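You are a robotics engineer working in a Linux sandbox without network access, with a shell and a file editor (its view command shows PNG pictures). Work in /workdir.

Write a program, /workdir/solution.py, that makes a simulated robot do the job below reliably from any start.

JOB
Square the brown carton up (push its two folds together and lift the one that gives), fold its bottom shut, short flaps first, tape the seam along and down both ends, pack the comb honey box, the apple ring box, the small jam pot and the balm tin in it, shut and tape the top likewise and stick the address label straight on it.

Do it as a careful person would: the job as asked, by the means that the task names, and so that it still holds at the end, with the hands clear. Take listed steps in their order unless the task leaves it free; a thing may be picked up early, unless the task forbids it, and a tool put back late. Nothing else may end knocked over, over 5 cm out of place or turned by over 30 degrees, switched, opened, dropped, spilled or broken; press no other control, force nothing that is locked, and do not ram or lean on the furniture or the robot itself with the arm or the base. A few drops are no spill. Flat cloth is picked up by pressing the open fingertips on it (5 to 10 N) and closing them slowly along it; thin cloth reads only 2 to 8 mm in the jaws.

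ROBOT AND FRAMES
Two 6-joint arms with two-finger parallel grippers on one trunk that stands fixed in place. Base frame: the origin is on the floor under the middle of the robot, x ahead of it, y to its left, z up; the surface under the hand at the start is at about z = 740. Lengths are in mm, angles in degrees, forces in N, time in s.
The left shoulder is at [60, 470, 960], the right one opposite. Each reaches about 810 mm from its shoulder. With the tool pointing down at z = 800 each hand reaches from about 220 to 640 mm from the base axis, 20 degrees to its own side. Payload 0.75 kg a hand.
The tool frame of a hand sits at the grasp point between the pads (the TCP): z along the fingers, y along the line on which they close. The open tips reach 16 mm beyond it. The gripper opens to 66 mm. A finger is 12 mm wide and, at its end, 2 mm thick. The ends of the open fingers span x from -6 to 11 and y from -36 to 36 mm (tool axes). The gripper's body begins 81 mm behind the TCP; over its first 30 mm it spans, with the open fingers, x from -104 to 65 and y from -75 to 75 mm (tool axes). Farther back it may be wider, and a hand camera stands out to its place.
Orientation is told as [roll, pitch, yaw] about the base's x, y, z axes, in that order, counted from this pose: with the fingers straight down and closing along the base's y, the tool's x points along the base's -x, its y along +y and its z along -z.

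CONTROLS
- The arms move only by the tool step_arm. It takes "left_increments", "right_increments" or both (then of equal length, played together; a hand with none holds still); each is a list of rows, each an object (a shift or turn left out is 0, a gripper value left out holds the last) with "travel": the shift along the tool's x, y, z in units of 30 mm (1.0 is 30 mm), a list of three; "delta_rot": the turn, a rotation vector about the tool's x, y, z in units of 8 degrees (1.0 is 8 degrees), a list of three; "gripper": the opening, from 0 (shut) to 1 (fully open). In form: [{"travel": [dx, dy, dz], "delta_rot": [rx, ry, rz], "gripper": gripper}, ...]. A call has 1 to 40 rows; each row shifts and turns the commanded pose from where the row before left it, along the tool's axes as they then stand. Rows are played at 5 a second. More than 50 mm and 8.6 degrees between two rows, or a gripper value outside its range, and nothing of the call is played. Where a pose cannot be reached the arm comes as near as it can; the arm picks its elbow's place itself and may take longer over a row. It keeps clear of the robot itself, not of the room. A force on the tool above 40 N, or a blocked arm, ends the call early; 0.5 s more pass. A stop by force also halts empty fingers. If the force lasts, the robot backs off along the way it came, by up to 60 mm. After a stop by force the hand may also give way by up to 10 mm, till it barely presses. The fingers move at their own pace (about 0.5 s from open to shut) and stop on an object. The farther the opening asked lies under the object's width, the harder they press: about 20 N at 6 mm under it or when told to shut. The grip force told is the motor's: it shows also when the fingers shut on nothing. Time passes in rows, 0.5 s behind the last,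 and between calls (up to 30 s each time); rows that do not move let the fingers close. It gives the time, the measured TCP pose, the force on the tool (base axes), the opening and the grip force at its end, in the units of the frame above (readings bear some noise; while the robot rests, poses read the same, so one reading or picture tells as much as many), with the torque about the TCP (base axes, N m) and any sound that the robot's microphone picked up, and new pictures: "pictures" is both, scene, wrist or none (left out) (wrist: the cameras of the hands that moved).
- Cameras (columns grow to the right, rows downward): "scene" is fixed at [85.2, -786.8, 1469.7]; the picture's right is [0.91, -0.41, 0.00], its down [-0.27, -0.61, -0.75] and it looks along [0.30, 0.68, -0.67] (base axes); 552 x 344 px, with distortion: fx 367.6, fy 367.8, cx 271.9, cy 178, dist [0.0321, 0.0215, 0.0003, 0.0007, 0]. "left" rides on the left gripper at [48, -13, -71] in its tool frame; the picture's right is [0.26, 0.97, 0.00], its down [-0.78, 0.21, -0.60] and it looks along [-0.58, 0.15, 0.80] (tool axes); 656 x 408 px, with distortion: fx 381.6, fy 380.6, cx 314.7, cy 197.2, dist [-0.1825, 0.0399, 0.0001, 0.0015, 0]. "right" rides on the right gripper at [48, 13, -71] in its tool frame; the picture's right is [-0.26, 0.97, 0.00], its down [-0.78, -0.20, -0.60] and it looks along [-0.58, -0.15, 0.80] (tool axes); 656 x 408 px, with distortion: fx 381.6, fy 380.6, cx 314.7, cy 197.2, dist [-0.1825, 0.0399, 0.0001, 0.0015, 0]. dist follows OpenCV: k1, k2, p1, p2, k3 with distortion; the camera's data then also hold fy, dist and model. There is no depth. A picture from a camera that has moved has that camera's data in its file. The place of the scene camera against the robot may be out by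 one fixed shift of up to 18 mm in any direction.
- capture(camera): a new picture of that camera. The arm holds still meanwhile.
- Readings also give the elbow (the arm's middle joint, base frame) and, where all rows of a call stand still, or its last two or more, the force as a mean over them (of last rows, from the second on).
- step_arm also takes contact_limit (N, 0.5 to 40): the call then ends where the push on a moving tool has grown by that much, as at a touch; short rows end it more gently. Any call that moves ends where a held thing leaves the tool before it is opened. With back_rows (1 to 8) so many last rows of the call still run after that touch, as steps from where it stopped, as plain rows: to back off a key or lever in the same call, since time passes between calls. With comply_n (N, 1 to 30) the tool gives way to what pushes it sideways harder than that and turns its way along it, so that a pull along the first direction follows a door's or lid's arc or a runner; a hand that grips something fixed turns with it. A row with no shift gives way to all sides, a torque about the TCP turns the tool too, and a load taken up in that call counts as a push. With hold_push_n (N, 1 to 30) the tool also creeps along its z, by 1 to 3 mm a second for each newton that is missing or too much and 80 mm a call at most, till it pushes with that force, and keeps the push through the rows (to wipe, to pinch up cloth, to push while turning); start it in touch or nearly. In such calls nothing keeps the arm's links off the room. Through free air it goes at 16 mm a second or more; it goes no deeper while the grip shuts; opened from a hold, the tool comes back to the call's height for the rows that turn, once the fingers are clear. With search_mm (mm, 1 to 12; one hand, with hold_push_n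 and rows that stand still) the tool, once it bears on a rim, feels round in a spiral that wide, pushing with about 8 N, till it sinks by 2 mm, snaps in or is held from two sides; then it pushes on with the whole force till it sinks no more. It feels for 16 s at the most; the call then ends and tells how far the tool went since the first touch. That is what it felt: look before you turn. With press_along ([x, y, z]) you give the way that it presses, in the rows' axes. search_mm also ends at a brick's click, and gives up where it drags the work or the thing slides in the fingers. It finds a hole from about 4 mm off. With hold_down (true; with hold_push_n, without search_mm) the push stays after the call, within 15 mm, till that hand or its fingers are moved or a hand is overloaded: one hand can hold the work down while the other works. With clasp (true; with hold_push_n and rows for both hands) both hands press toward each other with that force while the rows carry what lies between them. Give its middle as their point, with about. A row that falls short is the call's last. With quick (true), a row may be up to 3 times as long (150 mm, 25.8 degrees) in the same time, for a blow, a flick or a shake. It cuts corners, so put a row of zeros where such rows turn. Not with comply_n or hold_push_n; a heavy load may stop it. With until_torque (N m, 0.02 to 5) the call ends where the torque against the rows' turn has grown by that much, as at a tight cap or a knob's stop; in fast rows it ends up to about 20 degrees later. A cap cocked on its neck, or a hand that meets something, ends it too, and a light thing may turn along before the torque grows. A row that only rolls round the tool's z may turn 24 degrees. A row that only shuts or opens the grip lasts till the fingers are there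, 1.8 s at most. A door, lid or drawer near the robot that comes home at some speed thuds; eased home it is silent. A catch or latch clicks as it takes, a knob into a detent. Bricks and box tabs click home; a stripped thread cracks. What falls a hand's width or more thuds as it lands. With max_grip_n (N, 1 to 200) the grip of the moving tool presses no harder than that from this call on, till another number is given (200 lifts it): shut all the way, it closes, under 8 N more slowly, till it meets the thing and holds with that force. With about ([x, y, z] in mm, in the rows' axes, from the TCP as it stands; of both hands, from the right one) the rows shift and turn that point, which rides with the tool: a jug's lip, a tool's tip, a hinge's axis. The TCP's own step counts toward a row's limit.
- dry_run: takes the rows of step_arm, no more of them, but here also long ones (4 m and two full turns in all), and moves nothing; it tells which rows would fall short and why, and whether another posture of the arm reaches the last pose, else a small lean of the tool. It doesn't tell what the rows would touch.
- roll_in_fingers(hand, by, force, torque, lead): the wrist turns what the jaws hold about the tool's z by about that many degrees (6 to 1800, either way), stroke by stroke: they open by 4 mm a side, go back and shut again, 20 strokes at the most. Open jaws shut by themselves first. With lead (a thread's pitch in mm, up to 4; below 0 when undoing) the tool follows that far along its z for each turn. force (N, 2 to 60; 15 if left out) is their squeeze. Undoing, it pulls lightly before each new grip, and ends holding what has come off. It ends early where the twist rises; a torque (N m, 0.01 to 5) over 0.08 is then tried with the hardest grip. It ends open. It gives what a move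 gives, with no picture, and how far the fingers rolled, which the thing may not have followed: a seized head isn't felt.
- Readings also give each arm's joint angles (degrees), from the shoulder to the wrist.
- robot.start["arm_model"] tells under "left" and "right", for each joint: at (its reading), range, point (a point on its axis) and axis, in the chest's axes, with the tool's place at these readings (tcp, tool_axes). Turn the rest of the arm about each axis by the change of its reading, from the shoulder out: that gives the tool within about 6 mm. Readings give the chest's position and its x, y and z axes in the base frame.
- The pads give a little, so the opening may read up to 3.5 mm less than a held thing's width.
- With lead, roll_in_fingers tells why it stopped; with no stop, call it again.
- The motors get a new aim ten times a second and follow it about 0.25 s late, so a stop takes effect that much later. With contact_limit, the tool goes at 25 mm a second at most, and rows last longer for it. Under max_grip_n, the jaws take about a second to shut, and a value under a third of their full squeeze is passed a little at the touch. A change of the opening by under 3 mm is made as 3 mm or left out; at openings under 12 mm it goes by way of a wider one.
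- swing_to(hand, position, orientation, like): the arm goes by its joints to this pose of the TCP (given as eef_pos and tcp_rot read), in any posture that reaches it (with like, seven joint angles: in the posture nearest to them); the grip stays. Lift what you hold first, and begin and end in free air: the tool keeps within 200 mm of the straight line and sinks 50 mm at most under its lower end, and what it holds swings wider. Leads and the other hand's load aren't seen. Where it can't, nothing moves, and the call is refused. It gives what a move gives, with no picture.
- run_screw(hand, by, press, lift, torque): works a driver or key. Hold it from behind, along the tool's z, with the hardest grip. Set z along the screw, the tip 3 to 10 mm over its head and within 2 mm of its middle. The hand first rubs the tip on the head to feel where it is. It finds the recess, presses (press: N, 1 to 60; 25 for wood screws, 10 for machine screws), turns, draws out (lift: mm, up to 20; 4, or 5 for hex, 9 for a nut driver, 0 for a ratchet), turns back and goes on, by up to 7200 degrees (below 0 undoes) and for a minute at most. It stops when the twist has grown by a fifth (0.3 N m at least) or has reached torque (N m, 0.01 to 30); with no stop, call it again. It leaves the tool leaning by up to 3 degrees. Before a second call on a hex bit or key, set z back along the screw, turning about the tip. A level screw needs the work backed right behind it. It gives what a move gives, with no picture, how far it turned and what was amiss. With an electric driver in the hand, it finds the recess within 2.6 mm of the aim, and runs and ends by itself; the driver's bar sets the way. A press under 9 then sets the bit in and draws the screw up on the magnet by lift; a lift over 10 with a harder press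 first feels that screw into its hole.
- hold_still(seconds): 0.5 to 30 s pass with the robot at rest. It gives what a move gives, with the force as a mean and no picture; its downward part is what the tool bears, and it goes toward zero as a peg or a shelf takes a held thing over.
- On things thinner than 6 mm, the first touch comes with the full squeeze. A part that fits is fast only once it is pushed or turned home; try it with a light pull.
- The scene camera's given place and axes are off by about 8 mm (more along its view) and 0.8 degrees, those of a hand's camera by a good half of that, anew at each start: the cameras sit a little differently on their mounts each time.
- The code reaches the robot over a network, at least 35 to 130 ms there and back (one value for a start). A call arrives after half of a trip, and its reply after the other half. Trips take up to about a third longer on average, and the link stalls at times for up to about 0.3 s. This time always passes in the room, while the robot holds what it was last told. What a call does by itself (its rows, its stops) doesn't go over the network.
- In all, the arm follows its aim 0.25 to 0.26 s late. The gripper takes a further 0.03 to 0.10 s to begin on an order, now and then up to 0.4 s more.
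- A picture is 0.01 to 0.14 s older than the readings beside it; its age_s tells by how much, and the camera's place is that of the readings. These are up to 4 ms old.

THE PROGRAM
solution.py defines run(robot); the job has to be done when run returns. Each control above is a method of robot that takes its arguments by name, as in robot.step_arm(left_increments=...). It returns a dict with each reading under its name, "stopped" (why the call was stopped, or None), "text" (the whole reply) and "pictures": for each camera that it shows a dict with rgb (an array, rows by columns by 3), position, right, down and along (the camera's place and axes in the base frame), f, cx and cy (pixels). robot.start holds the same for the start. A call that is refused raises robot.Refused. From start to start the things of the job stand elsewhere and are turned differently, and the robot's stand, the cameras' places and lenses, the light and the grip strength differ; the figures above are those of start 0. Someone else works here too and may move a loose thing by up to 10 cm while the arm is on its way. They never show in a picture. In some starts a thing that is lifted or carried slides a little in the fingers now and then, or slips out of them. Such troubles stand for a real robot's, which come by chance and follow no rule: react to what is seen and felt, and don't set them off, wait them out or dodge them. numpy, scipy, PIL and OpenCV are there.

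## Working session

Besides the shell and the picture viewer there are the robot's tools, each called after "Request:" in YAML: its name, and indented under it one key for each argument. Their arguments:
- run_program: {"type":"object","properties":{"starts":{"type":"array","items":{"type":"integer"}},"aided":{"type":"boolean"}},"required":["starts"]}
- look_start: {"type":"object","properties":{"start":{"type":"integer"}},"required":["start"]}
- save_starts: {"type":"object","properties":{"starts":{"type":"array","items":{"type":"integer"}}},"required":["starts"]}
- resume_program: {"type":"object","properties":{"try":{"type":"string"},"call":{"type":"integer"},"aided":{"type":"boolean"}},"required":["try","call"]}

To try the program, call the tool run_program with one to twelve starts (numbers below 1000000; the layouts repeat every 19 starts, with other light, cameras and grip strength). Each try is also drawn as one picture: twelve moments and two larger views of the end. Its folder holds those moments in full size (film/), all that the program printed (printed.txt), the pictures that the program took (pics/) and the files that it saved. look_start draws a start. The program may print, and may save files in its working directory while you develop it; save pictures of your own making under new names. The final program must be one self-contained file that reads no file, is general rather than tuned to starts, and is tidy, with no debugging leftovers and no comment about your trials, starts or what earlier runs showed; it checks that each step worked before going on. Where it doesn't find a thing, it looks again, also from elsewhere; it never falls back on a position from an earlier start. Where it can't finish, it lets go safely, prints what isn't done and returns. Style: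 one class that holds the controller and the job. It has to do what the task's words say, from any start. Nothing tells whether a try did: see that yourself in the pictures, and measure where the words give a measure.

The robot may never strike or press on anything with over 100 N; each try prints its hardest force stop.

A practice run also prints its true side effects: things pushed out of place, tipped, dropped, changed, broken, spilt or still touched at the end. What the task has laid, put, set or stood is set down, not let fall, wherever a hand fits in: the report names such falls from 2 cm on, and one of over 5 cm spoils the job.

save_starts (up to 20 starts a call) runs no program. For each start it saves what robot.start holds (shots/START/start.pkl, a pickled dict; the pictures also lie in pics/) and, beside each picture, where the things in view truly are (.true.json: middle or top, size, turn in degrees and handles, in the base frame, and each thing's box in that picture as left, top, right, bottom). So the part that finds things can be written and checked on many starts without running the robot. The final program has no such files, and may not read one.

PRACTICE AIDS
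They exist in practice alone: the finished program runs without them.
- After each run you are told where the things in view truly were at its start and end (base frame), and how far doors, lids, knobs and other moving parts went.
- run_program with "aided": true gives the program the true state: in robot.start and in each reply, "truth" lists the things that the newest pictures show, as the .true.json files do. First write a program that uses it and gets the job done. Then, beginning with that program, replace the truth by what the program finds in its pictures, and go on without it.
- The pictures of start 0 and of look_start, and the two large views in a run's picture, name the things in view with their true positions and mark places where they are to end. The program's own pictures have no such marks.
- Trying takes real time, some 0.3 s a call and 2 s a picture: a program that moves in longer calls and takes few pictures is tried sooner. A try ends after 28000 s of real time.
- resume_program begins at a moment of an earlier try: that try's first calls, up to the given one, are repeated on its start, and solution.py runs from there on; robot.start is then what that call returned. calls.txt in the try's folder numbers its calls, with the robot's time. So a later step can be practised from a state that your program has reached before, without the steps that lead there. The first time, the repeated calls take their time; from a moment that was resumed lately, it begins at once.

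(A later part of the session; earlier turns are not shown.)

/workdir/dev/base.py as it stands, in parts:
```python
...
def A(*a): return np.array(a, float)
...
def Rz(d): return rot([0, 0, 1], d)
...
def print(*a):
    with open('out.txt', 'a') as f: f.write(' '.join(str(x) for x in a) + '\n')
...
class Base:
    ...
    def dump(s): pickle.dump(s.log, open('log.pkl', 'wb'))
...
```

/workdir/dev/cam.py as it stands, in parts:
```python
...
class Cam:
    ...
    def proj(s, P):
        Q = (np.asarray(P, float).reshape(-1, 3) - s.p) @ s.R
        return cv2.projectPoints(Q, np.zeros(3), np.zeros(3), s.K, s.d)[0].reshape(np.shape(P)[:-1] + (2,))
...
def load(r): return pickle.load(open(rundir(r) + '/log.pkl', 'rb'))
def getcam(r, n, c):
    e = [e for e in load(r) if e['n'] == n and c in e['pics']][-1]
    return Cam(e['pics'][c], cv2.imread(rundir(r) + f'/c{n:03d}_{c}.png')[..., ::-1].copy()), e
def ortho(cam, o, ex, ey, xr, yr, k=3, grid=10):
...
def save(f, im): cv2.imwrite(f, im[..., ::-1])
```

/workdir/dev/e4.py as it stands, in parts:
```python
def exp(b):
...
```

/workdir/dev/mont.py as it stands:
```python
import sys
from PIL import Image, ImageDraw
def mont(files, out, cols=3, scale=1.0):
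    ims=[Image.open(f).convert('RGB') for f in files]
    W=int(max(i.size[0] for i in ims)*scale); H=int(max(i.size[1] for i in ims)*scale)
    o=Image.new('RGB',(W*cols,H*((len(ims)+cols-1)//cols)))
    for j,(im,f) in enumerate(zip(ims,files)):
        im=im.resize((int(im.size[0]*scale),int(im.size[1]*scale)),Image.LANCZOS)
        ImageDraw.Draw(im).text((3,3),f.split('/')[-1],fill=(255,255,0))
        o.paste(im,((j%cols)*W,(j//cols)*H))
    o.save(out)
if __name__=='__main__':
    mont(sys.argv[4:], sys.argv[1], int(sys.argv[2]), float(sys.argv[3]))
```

Request:
run_program:
  starts: [5,24,43,9]
  aided: true

```text
start 5: the program ran to its end; ended at 133 s after 15 calls; force stops 0; side effects: none; picture: runs/008_start5/film.png
truly, at the start (base frame, mm): brown carton middle [358.0, -145.0, 742.0], turned -90.0 degrees; comb honey box middle [253.0, 70.0, 755.0], turned -87.0 degrees; brown carton inside top [313.0, -145.0, 828.0], turned -90.0 degrees; apple ring box middle [380.0, 79.0, 758.0], turned 174.0 degrees; small jam pot middle [292.0, 238.0, 759.0], turned 8.0 degrees; balm tin middle [435.0, 207.0, 753.0], turned -171.0 degrees; address label middle [503.0, 100.0, 815.0], turned -90.0 degrees; label feeder middle [529.0, 100.0, 777.0], turned -90.0 degrees; brown carton left wall middle [358.0, -110.0, 749.0], turned to 2.0 degrees (shut 90.0, open 0.0); brown carton left bottom flap middle [268.0, -110.0, 749.0], turned to 0.0 degrees (shut 90.0, open 0.0); brown carton front bottom flap middle [264.0, -145.0, 742.0], turned to 0.0 degrees (shut 90.0, open 0.0); brown carton left top flap middle [448.0, -110.0, 749.0], turned to 0.0 degrees (shut 90.0, open 0.0); brown carton back wall middle [358.0, -315.0, 752.0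], turned to 178.0 degrees (shut 90.0, open 0.0); brown carton back bottom flap middle [264.0, -315.0, 752.0], turned to 0.0 degrees (shut 90.0, open 0.0); brown carton front top flap middle [452.0, -145.0, 742.0], turned to 0.0 degrees (shut 90.0, open 0.0); brown carton back top flap middle [452.0, -315.0, 752.0], turned to 0.0 degrees (shut 90.0, open 0.0)
truly, at the end (base frame, mm): brown carton middle [358.0, -145.0, 742.0], turned -90.0 degrees; comb honey box middle [253.0, 70.0, 755.0], turned -87.0 degrees; brown carton inside top [313.0, -145.0, 828.0], turned -90.0 degrees; apple ring box middle [380.0, 79.0, 758.0], turned 174.0 degrees; small jam pot middle [292.0, 238.0, 759.0], turned 8.0 degrees; balm tin middle [435.0, 207.0, 753.0], turned -171.0 degrees; address label middle [503.0, 100.0, 815.0], turned -90.0 degrees; brown carton left top flap middle [448.0, -110.0, 749.0], turned to 0.0 degrees (shut 90.0, open 0.0); brown carton left wall middle [358.0, -110.0, 749.0], turned to 2.0 degrees (shut 90.0, open 0.0); brown carton front top flap middle [452.0, -145.0, 742.0], turned to 0.0 degrees (shut 90.0, open 0.0); label feeder middle [529.0, 100.0, 777.0], turned -90.0 degrees; brown carton left bottom flap middle [268.0, -110.0, 749.0], turned to 0.0 degrees (shut 90.0, open 0.0); brown carton front bottom flap middle [264.0, -145.0, 742.0], turned to 0.0 degrees (shut 90.0, open 0.0); red tape gun middle [392.0, -576.0, 769.0], turned 10.0 degrees; brown carton back wall middle [358.0, -315.0, 752.0], turned to 178.0 degrees (shut 90.0, open 0.0); brown carton back top flap middle [452.0, -315.0, 752.0], turned to 0.0 degrees (shut 90.0, open 0.0)
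truly, parts that move: brown carton left wall turns from 90 (shut) to 0 (open) degrees: 2 at the start, 2 to 2 on the way, 2 at the end; brown carton left bottom flap turns from 90 (shut) to 0 (open) degrees: 0 at the start, 0 to 0 on the way, 0 at the end; brown carton front bottom flap turns from 90 (shut) to 0 (open) degrees: 0 at the start, 0 to 0 on the way, 0 at the end; brown carton left top flap turns from 90 (shut) to 0 (open) degrees: 0 at the start, 0 to 0 on the way, 0 at the end; brown carton back wall turns from 90 (shut) to 0 (open) degrees: 178 at the start, 178 to 178 on the way, 178 at the end; brown carton back bottom flap turns from 90 (shut) to 0 (open) degrees: 0 at the start, 0 to 0 on the way, 0 at the end; brown carton front top flap turns from 90 (shut) to 0 (open) degrees: 0 at the start, 0 to 0 on the way, 0 at the end; brown carton back top flap turns from 90 (shut) to 0 (open) degrees: 0 at the start, 0 to 0 on the way, 0 at the end

start 24: the program ran to its end; ended at 140 s after 15 calls; force stops 0; side effects: none; picture: runs/008_start24/film.png
truly, at the start (base frame, mm): brown carton middle [358.0, -145.0, 742.0], turned -90.0 degrees; comb honey box middle [253.0, 70.0, 755.0], turned -87.0 degrees; brown carton inside top [313.0, -145.0, 828.0], turned -90.0 degrees; apple ring box middle [380.0, 79.0, 758.0], turned 174.0 degrees; small jam pot middle [292.0, 238.0, 759.0], turned 8.0 degrees; balm tin middle [435.0, 207.0, 753.0], turned -171.0 degrees; address label middle [503.0, 100.0, 815.0], turned -90.0 degrees; label feeder middle [529.0, 100.0, 777.0], turned -90.0 degrees; brown carton left bottom flap middle [268.0, -110.0, 749.0], turned to 0.0 degrees (shut 90.0, open 0.0); brown carton left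 wall middle [358.0, -110.0, 749.0], turned to 2.0 degrees (shut 90.0, open 0.0); brown carton front bottom flap middle [264.0, -145.0, 742.0], turned to 0.0 degrees (shut 90.0, open 0.0); brown carton back bottom flap middle [264.0, -315.0, 752.0], turned to 0.0 degrees (shut 90.0, open 0.0); brown carton back wall middle [358.0, -315.0, 752.0], turned to 178.0 degrees (shut 90.0, open 0.0); brown carton left top flap middle [448.0, -110.0, 749.0], turned to 0.0 degrees (shut 90.0, open 0.0); brown carton front top flap middle [452.0, -145.0, 742.0], turned to 0.0 degrees (shut 90.0, open 0.0); brown carton right bottom flap middle [268.0, -350.0, 745.0], turned to -0.0 degrees (shut 90.0, open 0.0)
truly, at the end (base frame, mm): brown carton middle [358.0, -145.0, 742.0], turned -90.0 degrees; comb honey box middle [253.0, 70.0, 755.0], turned -87.0 degrees; brown carton inside top [313.0, -145.0, 828.0], turned -90.0 degrees; apple ring box middle [380.0, 79.0, 758.0], turned 174.0 degrees; balm tin middle [435.0, 207.0, 753.0], turned -171.0 degrees; address label middle [503.0, 100.0, 815.0], turned -90.0 degrees; brown carton left bottom flap middle [268.0, -110.0, 749.0], turned to 0.0 degrees (shut 90.0, open 0.0); brown carton left wall middle [358.0, -110.0, 749.0], turned to 2.0 degrees (shut 90.0, open 0.0); brown carton front bottom flap middle [264.0, -145.0, 742.0], turned to 0.0 degrees (shut 90.0, open 0.0); red tape gun middle [392.0, -576.0, 769.0], turned 10.0 degrees; brown carton right wall middle [358.0, -350.0, 745.0], turned to 2.0 degrees (shut 90.0, open 0.0); brown carton back wall middle [358.0, -315.0, 752.0], turned to 178.0 degrees (shut 90.0, open 0.0); brown carton right top flap middle [448.0, -350.0, 745.0], turned to -0.0 degrees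 (shut 90.0, open 0.0); brown carton back top flap middle [452.0, -315.0, 752.0], turned to 0.0 degrees (shut 90.0, open 0.0); brown carton right bottom flap middle [268.0, -350.0, 745.0], turned to -0.0 degrees (shut 90.0, open 0.0); brown carton left top flap middle [448.0, -110.0, 749.0], turned to 0.0 degrees (shut 90.0, open 0.0)
truly, parts that move: brown carton left bottom flap turns from 90 (shut) to 0 (open) degrees: 0 at the start, 0 to 0 on the way, 0 at the end; brown carton left wall turns from 90 (shut) to 0 (open) degrees: 2 at the start, 2 to 2 on the way, 2 at the end; brown carton front bottom flap turns from 90 (shut) to 0 (open) degrees: 0 at the start, 0 to 0 on the way, 0 at the end; brown carton back bottom flap turns from 90 (shut) to 0 (open) degrees: 0 at the start, 0 to 0 on the way, 0 at the end; brown carton back wall turns from 90 (shut) to 0 (open) degrees: 178 at the start, 178 to 178 on the way, 178 at the end; brown carton left top flap turns from 90 (shut) to 0 (open) degrees: 0 at the start, 0 to 0 on the way, 0 at the end; brown carton front top flap turns from 90 (shut) to 0 (open) degrees: 0 at the start, 0 to 0 on the way, 0 at the end; brown carton right bottom flap turns from 90 (shut) to 0 (open) degrees: -0 at the start, -0 to -0 on the way, -0 at the end

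start 43: the program ran to its end; ended at 131 s after 15 calls; force stops 0; side effects: none; picture: runs/008_start43/film.png
truly, at the start (base frame, mm): brown carton middle [358.0, -145.0, 742.0], turned -90.0 degrees; comb honey box middle [253.0, 70.0, 755.0], turned -87.0 degrees; brown carton inside top [313.0, -145.0, 828.0], turned -90.0 degrees; apple ring box middle [380.0, 79.0, 758.0], turned 174.0 degrees; small jam pot middle [292.0, 238.0, 759.0], turned 8.0 degrees; balm tin middle [435.0, 207.0, 753.0], turned -171.0 degrees; address label middle [503.0, 100.0, 815.0], turned -90.0 degrees; label feeder middle [529.0, 100.0, 777.0], turned -90.0 degrees; brown carton left wall middle [358.0, -110.0, 749.0], turned to 2.0 degrees (shut 90.0, open 0.0); brown carton left bottom flap middle [268.0, -110.0, 749.0], turned to 0.0 degrees (shut 90.0, open 0.0); brown carton front bottom flap middle [264.0, -145.0, 742.0], turned to 0.0 degrees (shut 90.0, open 0.0); brown carton left top flap middle [448.0, -110.0, 749.0], turned to 0.0 degrees (shut 90.0, open 0.0); brown carton front top flap middle [452.0, -145.0, 742.0], turned to 0.0 degrees (shut 90.0, open 0.0); brown carton back wall middle [358.0, -315.0, 752.0], turned to 178.0 degrees (shut 90.0, open 0.0); brown carton back bottom flap middle [264.0, -315.0, 752.0], turned to 0.0 degrees (shut 90.0, open 0.0); brown carton back top flap middle [452.0, -315.0, 752.0], turned to 0.0 degrees (shut 90.0, open 0.0)
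truly, at the end (base frame, mm): brown carton middle [358.0, -145.0, 742.0], turned -90.0 degrees; comb honey box middle [253.0, 70.0, 755.0], turned -87.0 degrees; brown carton inside top [313.0, -145.0, 828.0], turned -90.0 degrees; apple ring box middle [380.0, 79.0, 758.0], turned 174.0 degrees; small jam pot middle [292.0, 238.0, 759.0], turned 8.0 degrees; balm tin middle [435.0, 207.0, 753.0], turned -171.0 degrees; address label middle [503.0, 100.0, 815.0], turned -90.0 degrees; brown carton left wall middle [358.0, -110.0, 749.0], turned to 2.0 degrees (shut 90.0, open 0.0); label feeder middle [529.0, 100.0, 777.0], turned -90.0 degrees; brown carton left bottom flap middle [268.0, -110.0, 749.0], turned to 0.0 degrees (shut 90.0, open 0.0); brown carton left top flap middle [448.0, -110.0, 749.0], turned to 0.0 degrees (shut 90.0, open 0.0); brown carton front bottom flap middle [264.0, -145.0, 742.0], turned to 0.0 degrees (shut 90.0, open 0.0); brown carton front top flap middle [452.0, -145.0, 742.0], turned to 0.0 degrees (shut 90.0, open 0.0); red tape gun middle [392.0, -576.0, 769.0], turned 10.0 degrees; brown carton right wall middle [358.0, -350.0, 745.0], turned to 2.0 degrees (shut 90.0, open 0.0); brown carton back wall middle [358.0, -315.0, 752.0], turned to 178.0 degrees (shut 90.0, open 0.0)
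truly, parts that move: brown carton left wall turns from 90 (shut) to 0 (open) degrees: 2 at the start, 2 to 2 on the way, 2 at the end; brown carton left bottom flap turns from 90 (shut) to 0 (open) degrees: 0 at the start, 0 to 0 on the way, 0 at the end; brown carton front bottom flap turns from 90 (shut) to 0 (open) degrees: 0 at the start, 0 to 0 on the way, 0 at the end; brown carton left top flap turns from 90 (shut) to 0 (open) degrees: 0 at the start, 0 to 0 on the way, 0 at the end; brown carton front top flap turns from 90 (shut) to 0 (open) degrees: 0 at the start, 0 to 0 on the way, 0 at the end; brown carton back wall turns from 90 (shut) to 0 (open) degrees: 178 at the start, 178 to 178 on the way, 178 at the end; brown carton back bottom flap turns from 90 (shut) to 0 (open) degrees: 0 at the start, 0 to 0 on the way, 0 at the end; brown carton back top flap turns from 90 (shut) to 0 (open) degrees: 0 at the start, 0 to 0 on the way, 0 at the end

start 9: the program ran to its end; ended at 132 s after 15 calls; force stops 0; side effects: none; picture: runs/008_start9/film.png
truly, at the start (base frame, mm): brown carton middle [358.0, -145.0, 742.0], turned -90.0 degrees; comb honey box middle [360.0, 163.0, 755.0], turned 179.0 degrees; brown carton inside top [313.0, -145.0, 828.0], turned -90.0 degrees; apple ring box middle [274.0, 66.0, 758.0], turned -8.0 degrees; small jam pot middle [397.0, 267.0, 759.0], turned 163.0 degrees; balm tin middle [474.0, 223.0, 753.0], turned 88.0 degrees; address label middle [503.0, 100.0, 815.0], turned -90.0 degrees; label feeder middle [529.0, 100.0, 777.0], turned -90.0 degrees; brown carton left bottom flap middle [268.0, -110.0, 749.0], turned to 0.0 degrees (shut 90.0, open 0.0); brown carton left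 wall middle [358.0, -110.0, 749.0], turned to 2.0 degrees (shut 90.0, open 0.0); brown carton front bottom flap middle [264.0, -145.0, 742.0], turned to 0.0 degrees (shut 90.0, open 0.0); brown carton back wall middle [358.0, -315.0, 752.0], turned to 178.0 degrees (shut 90.0, open 0.0); brown carton back bottom flap middle [264.0, -315.0, 752.0], turned to 0.0 degrees (shut 90.0, open 0.0); brown carton left top flap middle [448.0, -110.0, 749.0], turned to 0.0 degrees (shut 90.0, open 0.0); brown carton front top flap middle [452.0, -145.0, 742.0], turned to 0.0 degrees (shut 90.0, open 0.0); brown carton right bottom flap middle [268.0, -350.0, 745.0], turned to -0.0 degrees (shut 90.0, open 0.0)
truly, at the end (base frame, mm): brown carton middle [358.0, -145.0, 742.0], turned -90.0 degrees; comb honey box middle [360.0, 163.0, 755.0], turned 179.0 degrees; brown carton inside top [313.0, -145.0, 828.0], turned -90.0 degrees; apple ring box middle [274.0, 66.0, 758.0], turned -8.0 degrees; balm tin middle [474.0, 223.0, 753.0], turned 88.0 degrees; address label middle [503.0, 100.0, 815.0], turned -90.0 degrees; brown carton left wall middle [358.0, -110.0, 749.0], turned to 2.0 degrees (shut 90.0, open 0.0); brown carton left top flap middle [448.0, -110.0, 749.0], turned to 0.0 degrees (shut 90.0, open 0.0); brown carton left bottom flap middle [268.0, -110.0, 749.0], turned to 0.0 degrees (shut 90.0, open 0.0); label feeder middle [529.0, 100.0, 777.0], turned -90.0 degrees; brown carton front top flap middle [452.0, -145.0, 742.0], turned to 0.0 degrees (shut 90.0, open 0.0); brown carton front bottom flap middle [264.0, -145.0, 742.0], turned to 0.0 degrees (shut 90.0, open 0.0); red tape gun middle [392.0, -576.0, 769.0], turned 10.0 degrees; brown carton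 right wall middle [358.0, -350.0, 745.0], turned to 2.0 degrees (shut 90.0, open 0.0); brown carton back wall middle [358.0, -315.0, 752.0], turned to 178.0 degrees (shut 90.0, open 0.0); brown carton right top flap middle [448.0, -350.0, 745.0], turned to -0.0 degrees (shut 90.0, open 0.0)
truly, parts that move: brown carton left bottom flap turns from 90 (shut) to 0 (open) degrees: 0 at the start, 0 to 0 on the way, 0 at the end; brown carton left wall turns from 90 (shut) to 0 (open) degrees: 2 at the start, 2 to 2 on the way, 2 at the end; brown carton front bottom flap turns from 90 (shut) to 0 (open) degrees: 0 at the start, 0 to 0 on the way, 0 at the end; brown carton back wall turns from 90 (shut) to 0 (open) degrees: 178 at the start, 178 to 178 on the way, 178 at the end; brown carton back bottom flap turns from 90 (shut) to 0 (open) degrees: 0 at the start, 0 to 0 on the way, 0 at the end; brown carton left top flap turns from 90 (shut) to 0 (open) degrees: 0 at the start, 0 to 0 on the way, 0 at the end; brown carton front top flap turns from 90 (shut) to 0 (open) degrees: 0 at the start, 0 to 0 on the way, 0 at the end; brown carton right bottom flap turns from 90 (shut) to 0 (open) degrees: -0 at the start, -0 to -0 on the way, -0 at the end
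```

```bash
cd /workdir; for d in $(ls -d runs/* | tail -4); do echo $d;  ls -l --time-style=full-iso $d/c000_left.png $d/log.pkl | cut -c30-70; grep -E 'STOP|IK|Error' $d/out.txt | cut -c1-230; done; python3 dev/mont.py v/m.png 6 .5 $(ls runs/008_start5/c*_{left,right}.png)
```

```text
runs/008_start24
98 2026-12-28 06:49:20.510622390 +0000 ru
38 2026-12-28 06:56:10.667580179 +0000 ru
runs/008_start43
63 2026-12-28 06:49:06.934621971 +0000 ru
48 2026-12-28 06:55:51.019431285 +0000 ru
runs/008_start5
23 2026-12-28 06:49:11.450622110 +0000 ru
67 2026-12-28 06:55:57.219882781 +0000 ru
runs/008_start9
10 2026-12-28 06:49:08.922622032 +0000 ru
34 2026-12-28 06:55:33.158633912 +0000 ru
```

View /workdir/v/m.png

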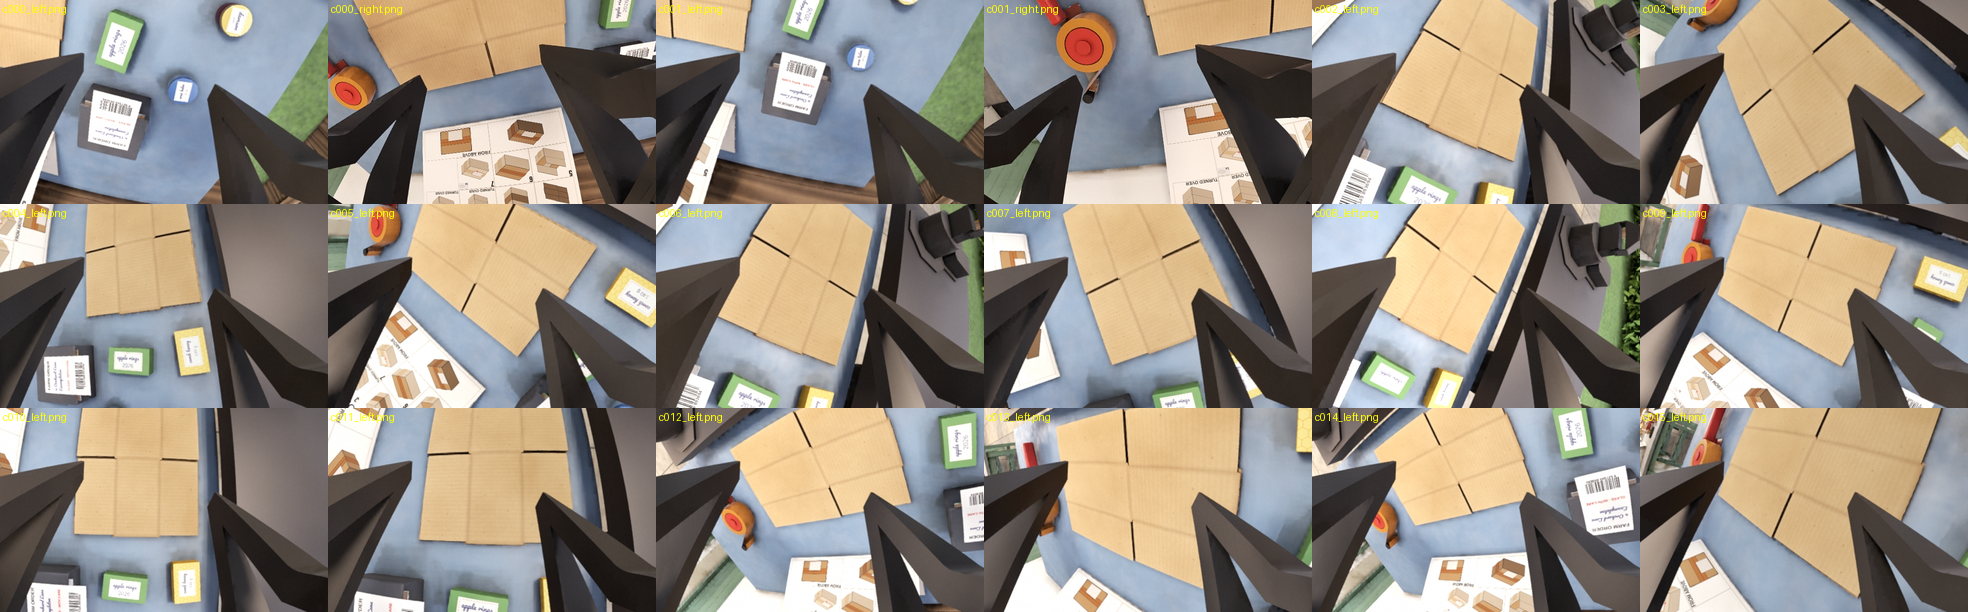

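```bash
cd /workdir && cat > dev/edge.py <<'EOF'
from cam import *
from scipy import ndimage
def features(rgb):
    f = cv2.GaussianBlur(rgb.astype(np.float32), (0, 0), 0.8)
    lum = f.mean(2)
    warm = (f[..., 0] - f[..., 2]) / (f[..., 0] + f[..., 2] + 20)
    return f, lum, warm
def samples(segs, step):
    P, T, K = [], [], []
    for a, b, k in segs:
        a, b = np.array(a, float), np.array(b, float); L = np.linalg.norm(b - a); n = max(1, int(L / step))
        for t in (np.arange(n) + .5) / n: P.append(a + (b - a) * t); T.append((b - a) / L); K.append(k)
    return np.array(P), np.array(T), np.array(K)
def moved(cam, x):
    c = Cam.__new__(Cam); c.__dict__ = dict(cam.__dict__); c.p = cam.p + x[:3]; c.R = Rot.from_rotvec(np.radians(x[3:6])).as_matrix() @ cam.R; return c
def flat_model():
    # kinds: 0 carton (left of the direction, seen from above) against table, 1 dark line
    zl = lambda u: 745.5 + (u + 120) * 6.3 / 170 + 1.8
    zb = 753.8; S = []
    S += [((-117, -132, zl(-117)), (47, -132, zl(47)), 0), ((53, -136, zb), (287, -136, zb), 0), ((287, -136, zb), (287, -51, zb), 0), ((291, -50, zb), (291, 50, zb), 0), ((287, 51, zb), (287, 136, zb), 0),
          ((287, 136, zb), (53, 136, zb), 0), ((47, 132, zl(47)), (-117, 132, zl(-117)), 0)]
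    S += [((-117, 132, zl(-117)), (-117, 51, zl(-117)), 0), ((-121, 47, zl(-117)), (-121, -47, zl(-117)), 0), ((-117, -51, zl(-117)), (-117, -132, zl(-117)), 0)]
    S += [((50, 55, zb), (50, 130, zb), 1), ((50, -55, zb), (50, -130, zb), 1)]
    return S
def match(cam, F, P, T, K, rng, mask):
    f, lum, warm = F
    uv = cam.proj(P); t = cam.proj(P + T) - uv; t /= np.linalg.norm(t, axis=1)[:, None] + 1e-9
    n = np.c_[t[:, 1], -t[:, 0]]
    s = np.arange(-rng - 4, rng + 4.01, .5); X = (uv[:, None] + s[None, :, None] * n[:, None]).astype(np.float32)
    g = lambda im: cv2.remap(im, X[..., 0], X[..., 1], cv2.INTER_LINEAR, borderValue=np.nan)
    W, L, M = g(warm), g(lum), g(mask)
    c = slice(8, -8); sh = lambda a, k: a[:, 8 + k:a.shape[1] - 8 + k]
    e0 = (sh(L, 2) - sh(L, -2)) / 255 * 1.0 + (sh(W, 2) - sh(W, -2))
    e0 = e0 * (sh(W, 7) - sh(W, -7) > .12) * (sh(W, 7) > .04)
    e1 = (np.minimum(sh(L, 8), sh(L, -8)) - L[:, c]) / 255
    E = np.where(K[:, None] == 0, e0, e1) * (np.minimum(sh(M, 5), sh(M, -5)) > .99); E = np.nan_to_num(E)
    j = np.argmax(E * np.exp(-.5 * (s[c] / rng) ** 2), 1); i = np.arange(len(P)); j = np.clip(j, 1, E.shape[1] - 2)
    a, b0, d = E[i, j - 1], E[i, j], E[i, j + 1]; off = np.clip(.5 * (a - d) / np.minimum(a - 2 * b0 + d, -1e-6), -1, 1)
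    ok = (b0 > .08) & (((P - cam.p) @ cam.R[:, 2]) > 30)
    return uv + (s[c][j] + .5 * off)[:, None] * n, n, ok
def finger_mask(rgbs):
    m = np.max([cv2.GaussianBlur(r.astype(np.float32), (0, 0), 1).max(2) for r in rgbs], 0) < 150
    sd = np.std([cv2.GaussianBlur(r.astype(np.float32), (0, 0), 1) for r in rgbs], 0).mean(2)
    m = (m & (sd < 32)).astype(np.uint8); m = cv2.morphologyEx(m, cv2.MORPH_OPEN, np.ones((7, 7))); m = cv2.morphologyEx(m, cv2.MORPH_CLOSE, np.ones((25, 25)))
    return 1 - cv2.dilate(m, np.ones((7, 7))).astype(np.float32)
def pnp(cam, P, T, K, mask, draw=None):
    F = features(cam.rgb); x = np.zeros(6); sig = A(15, 15, 15, 5, 5, 5)
    for rng in (45, 30, 20, 10, 5, 3, 3):
        tgt, n, ok = match(moved(cam, x), F, P, T, K, rng, mask)
        if ok.sum() < 15: return None
        res = lambda x: ((moved(cam, x).proj(P[ok]) - tgt[ok]) * n[ok]).sum(1)
        for it in range(4):
            r = res(x); J = np.column_stack([(res(x + e * .01) - r) / .01 for e in np.eye(6)])
            c = max(.7, rng / 4 / (it + 1)); w = 1 / (1 + (r / c) ** 2) / max(1, rng / 2) ** 2
            H = J.T @ (J * w[:, None]) + np.diag(1 / sig ** 2); x -= np.linalg.solve(H, J.T @ (w * r) + x / sig ** 2)
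    return x, np.median(np.abs(r)), ok, H, r
if __name__ == '__main__':
    import pickle
    out = []; P0, T0, K = samples(flat_model(), 6)
    for run in ('008_start5', '008_start24', '008_start43', '008_start9'):
        L = load(run); cams = [getcam(run, n, 'left') for n in range(2, 16)]; mask = finger_mask([c.rgb for c, e in cams])
        t = L[0]['T']['brown carton']; R = Rz(t['yaw']); P = P0 @ R.T + A(*t['centre'][:2], 0); T = T0 @ R.T; ims = []
        for cam, e in cams:
            r = pnp(cam, P, T, K, mask)
            if r is None: continue
            x, med, ok, H, res = r; q = np.array(e['rep']['left_joint angles'])[[0, 1, 3, 4, 5, 6]]
            out.append(dict(run=run, n=e['n'], q=q, x=x, H=H, med=med, cam=cam.p, camR=cam.R, rep={k: v for k, v in e['rep'].items() if k.startswith('left')}, nok=ok.sum()))
            if run == '008_start5': print(e['n'], q, x, round(med, 2), ok.sum(), np.sqrt(np.diag(np.linalg.inv(H))))
            if run == '008_start5' and e['n'] == 10: save('/workdir/v/m.png', ortho(moved(cam, x), A(*t['centre'][:2], 752), R[:, 0], R[:, 1], (-140, 310), (-150, 150), k=3))
        print(run, [round(o['med'], 2) for o in out if o['run'] == run])
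    pickle.dump(out, open('/workdir/dev/pnp.pkl', 'wb'))
EOF
cd dev; python3 edge.py
```

```text
2 [37.7 27.  86.9 67.6 46.7 99.9] [ 3.6  9.2  4.6 -3.4  1.1  3.8] 0.13 167 [1.9 0.7 1.1 0.1 0.3 0.1]
3 [50.  25.6 94.2 70.8 45.4 27.3] [16.3  6.7 -1.1 -2.7  3.3  3.4] 0.21 170 [1.6 0.5 0.7 0.1 0.3 0.1]
4 [ 59.8  -2.3 105.3  30.1  35.7 101.9] [18.4 10.2 -5.9 -3.3  4.3  1.7] 0.32 155 [2.8 2.4 2.  0.3 0.4 0.2]
5 [59.9 22.6 71.3 24.1 59.2 58.1] [16.7  9.3 -3.2 -2.9  4.8  1.1] 0.17 158 [2.2 0.9 1.3 0.1 0.3 0.1]
6 [ 40.9  32.3  68.1  50.3  54.3 125.2] [-0.2  8.5  5.5 -3.8  1.2  2.8] 0.17 170 [2.5 1.1 1.2 0.2 0.3 0.1]
7 [57.8 26.4 66.  27.6 54.8 93.2] [19.3 12.3 -1.6 -3.5  5.1  1.1] 0.31 162 [4.8 2.  1.  0.3 0.6 0.1]
8 [ 41.7  44.3  36.   36.5  73.3 153.8] [-6.3  7.7  6.8 -4.   1.   1.2] 0.12 161 [2.7 1.4 1.5 0.2 0.4 0.1]
9 [48.2 46.  26.8 39.  94.9 56.1] [ 1.8 13.3 -3.7 -3.8  2.8 -0.1] 0.28 214 [2.8 1.1 1.  0.2 0.4 0.1]
10 [ 53.8  29.5  54.9  26.3  65.5 125.2] [-0.5  7.7 -2.1 -3.4  2.5  0.9] 0.31 147 [6.2 2.9 1.2 0.4 0.8 0.1]
11 [52.2 20.1 91.2 48.7 33.3 88.4] [12.2  9.1 -3.4 -3.2  3.   3.1] 0.28 137 [3.5 1.9 1.2 0.4 0.5 0.1]
12 [59.4 41.4 27.1 16.4 99.8 21.8] [ 7.2  8.6 -5.2 -2.3  3.7 -0.5] 0.19 187 [2.7 1.2 1.3 0.2 0.3 0.1]
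13 [52.9 32.6 80.5 44.  56.5  3.1] [ 7.5  3.8 -2.1 -2.3  2.9  3. ] 0.12 173 [1.3 0.4 0.7 0.1 0.2 0.1]
14 [ 48.   36.1  38.5  22.2 100.7   9.5] [ 3.2  8.  -5.5 -3.   3.   0. ] 0.16 183 [2.8 1.  1.4 0.2 0.3 0.1]
15 [40.8 53.7 48.2 56.8 78.7 23. ] [ 4.   7.5  3.8 -3.4  2.3  2.5] 0.18 139 [1.6 0.5 1.4 0.2 0.3 0.1]
008_start5 [np.float64(0.13), np.float64(0.21), np.float64(0.32), np.float64(0.17), np.float64(0.17), np.float64(0.31), np.float64(0.12), np.float64(0.28), np.float64(0.31), np.float64(0.28), np.float64(0.19), np.float64(0.12), np.float64(0.16), np.float64(0.18)]
008_start24 [np.float64(0.23), np.float64(0.23), np.float64(0.17), np.float64(0.14), np.float64(0.25), np.float64(0.21), np.float64(0.15), np.float64(0.26), np.float64(0.13), np.float64(0.12), np.float64(0.11), np.float64(0.18), np.float64(0.29), np.float64(0.2)]
008_start43 [np.float64(0.3), np.float64(0.28), np.float64(0.26), np.float64(0.11), np.float64(0.13), np.float64(0.22), np.float64(0.24), np.float64(0.26), np.float64(0.2), np.float64(0.22), np.float64(0.33), np.float64(0.29), np.float64(0.18), np.float64(0.19)]
008_start9 [np.float64(0.2), np.float64(0.14), np.float64(0.18), np.float64(0.16), np.float64(0.19), np.float64(0.38), np.float64(0.19), np.float64(0.14), np.float64(0.19), np.float64(0.22), np.float64(0.15), np.float64(0.17), np.float64(0.13), np.float64(0.29)]
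```

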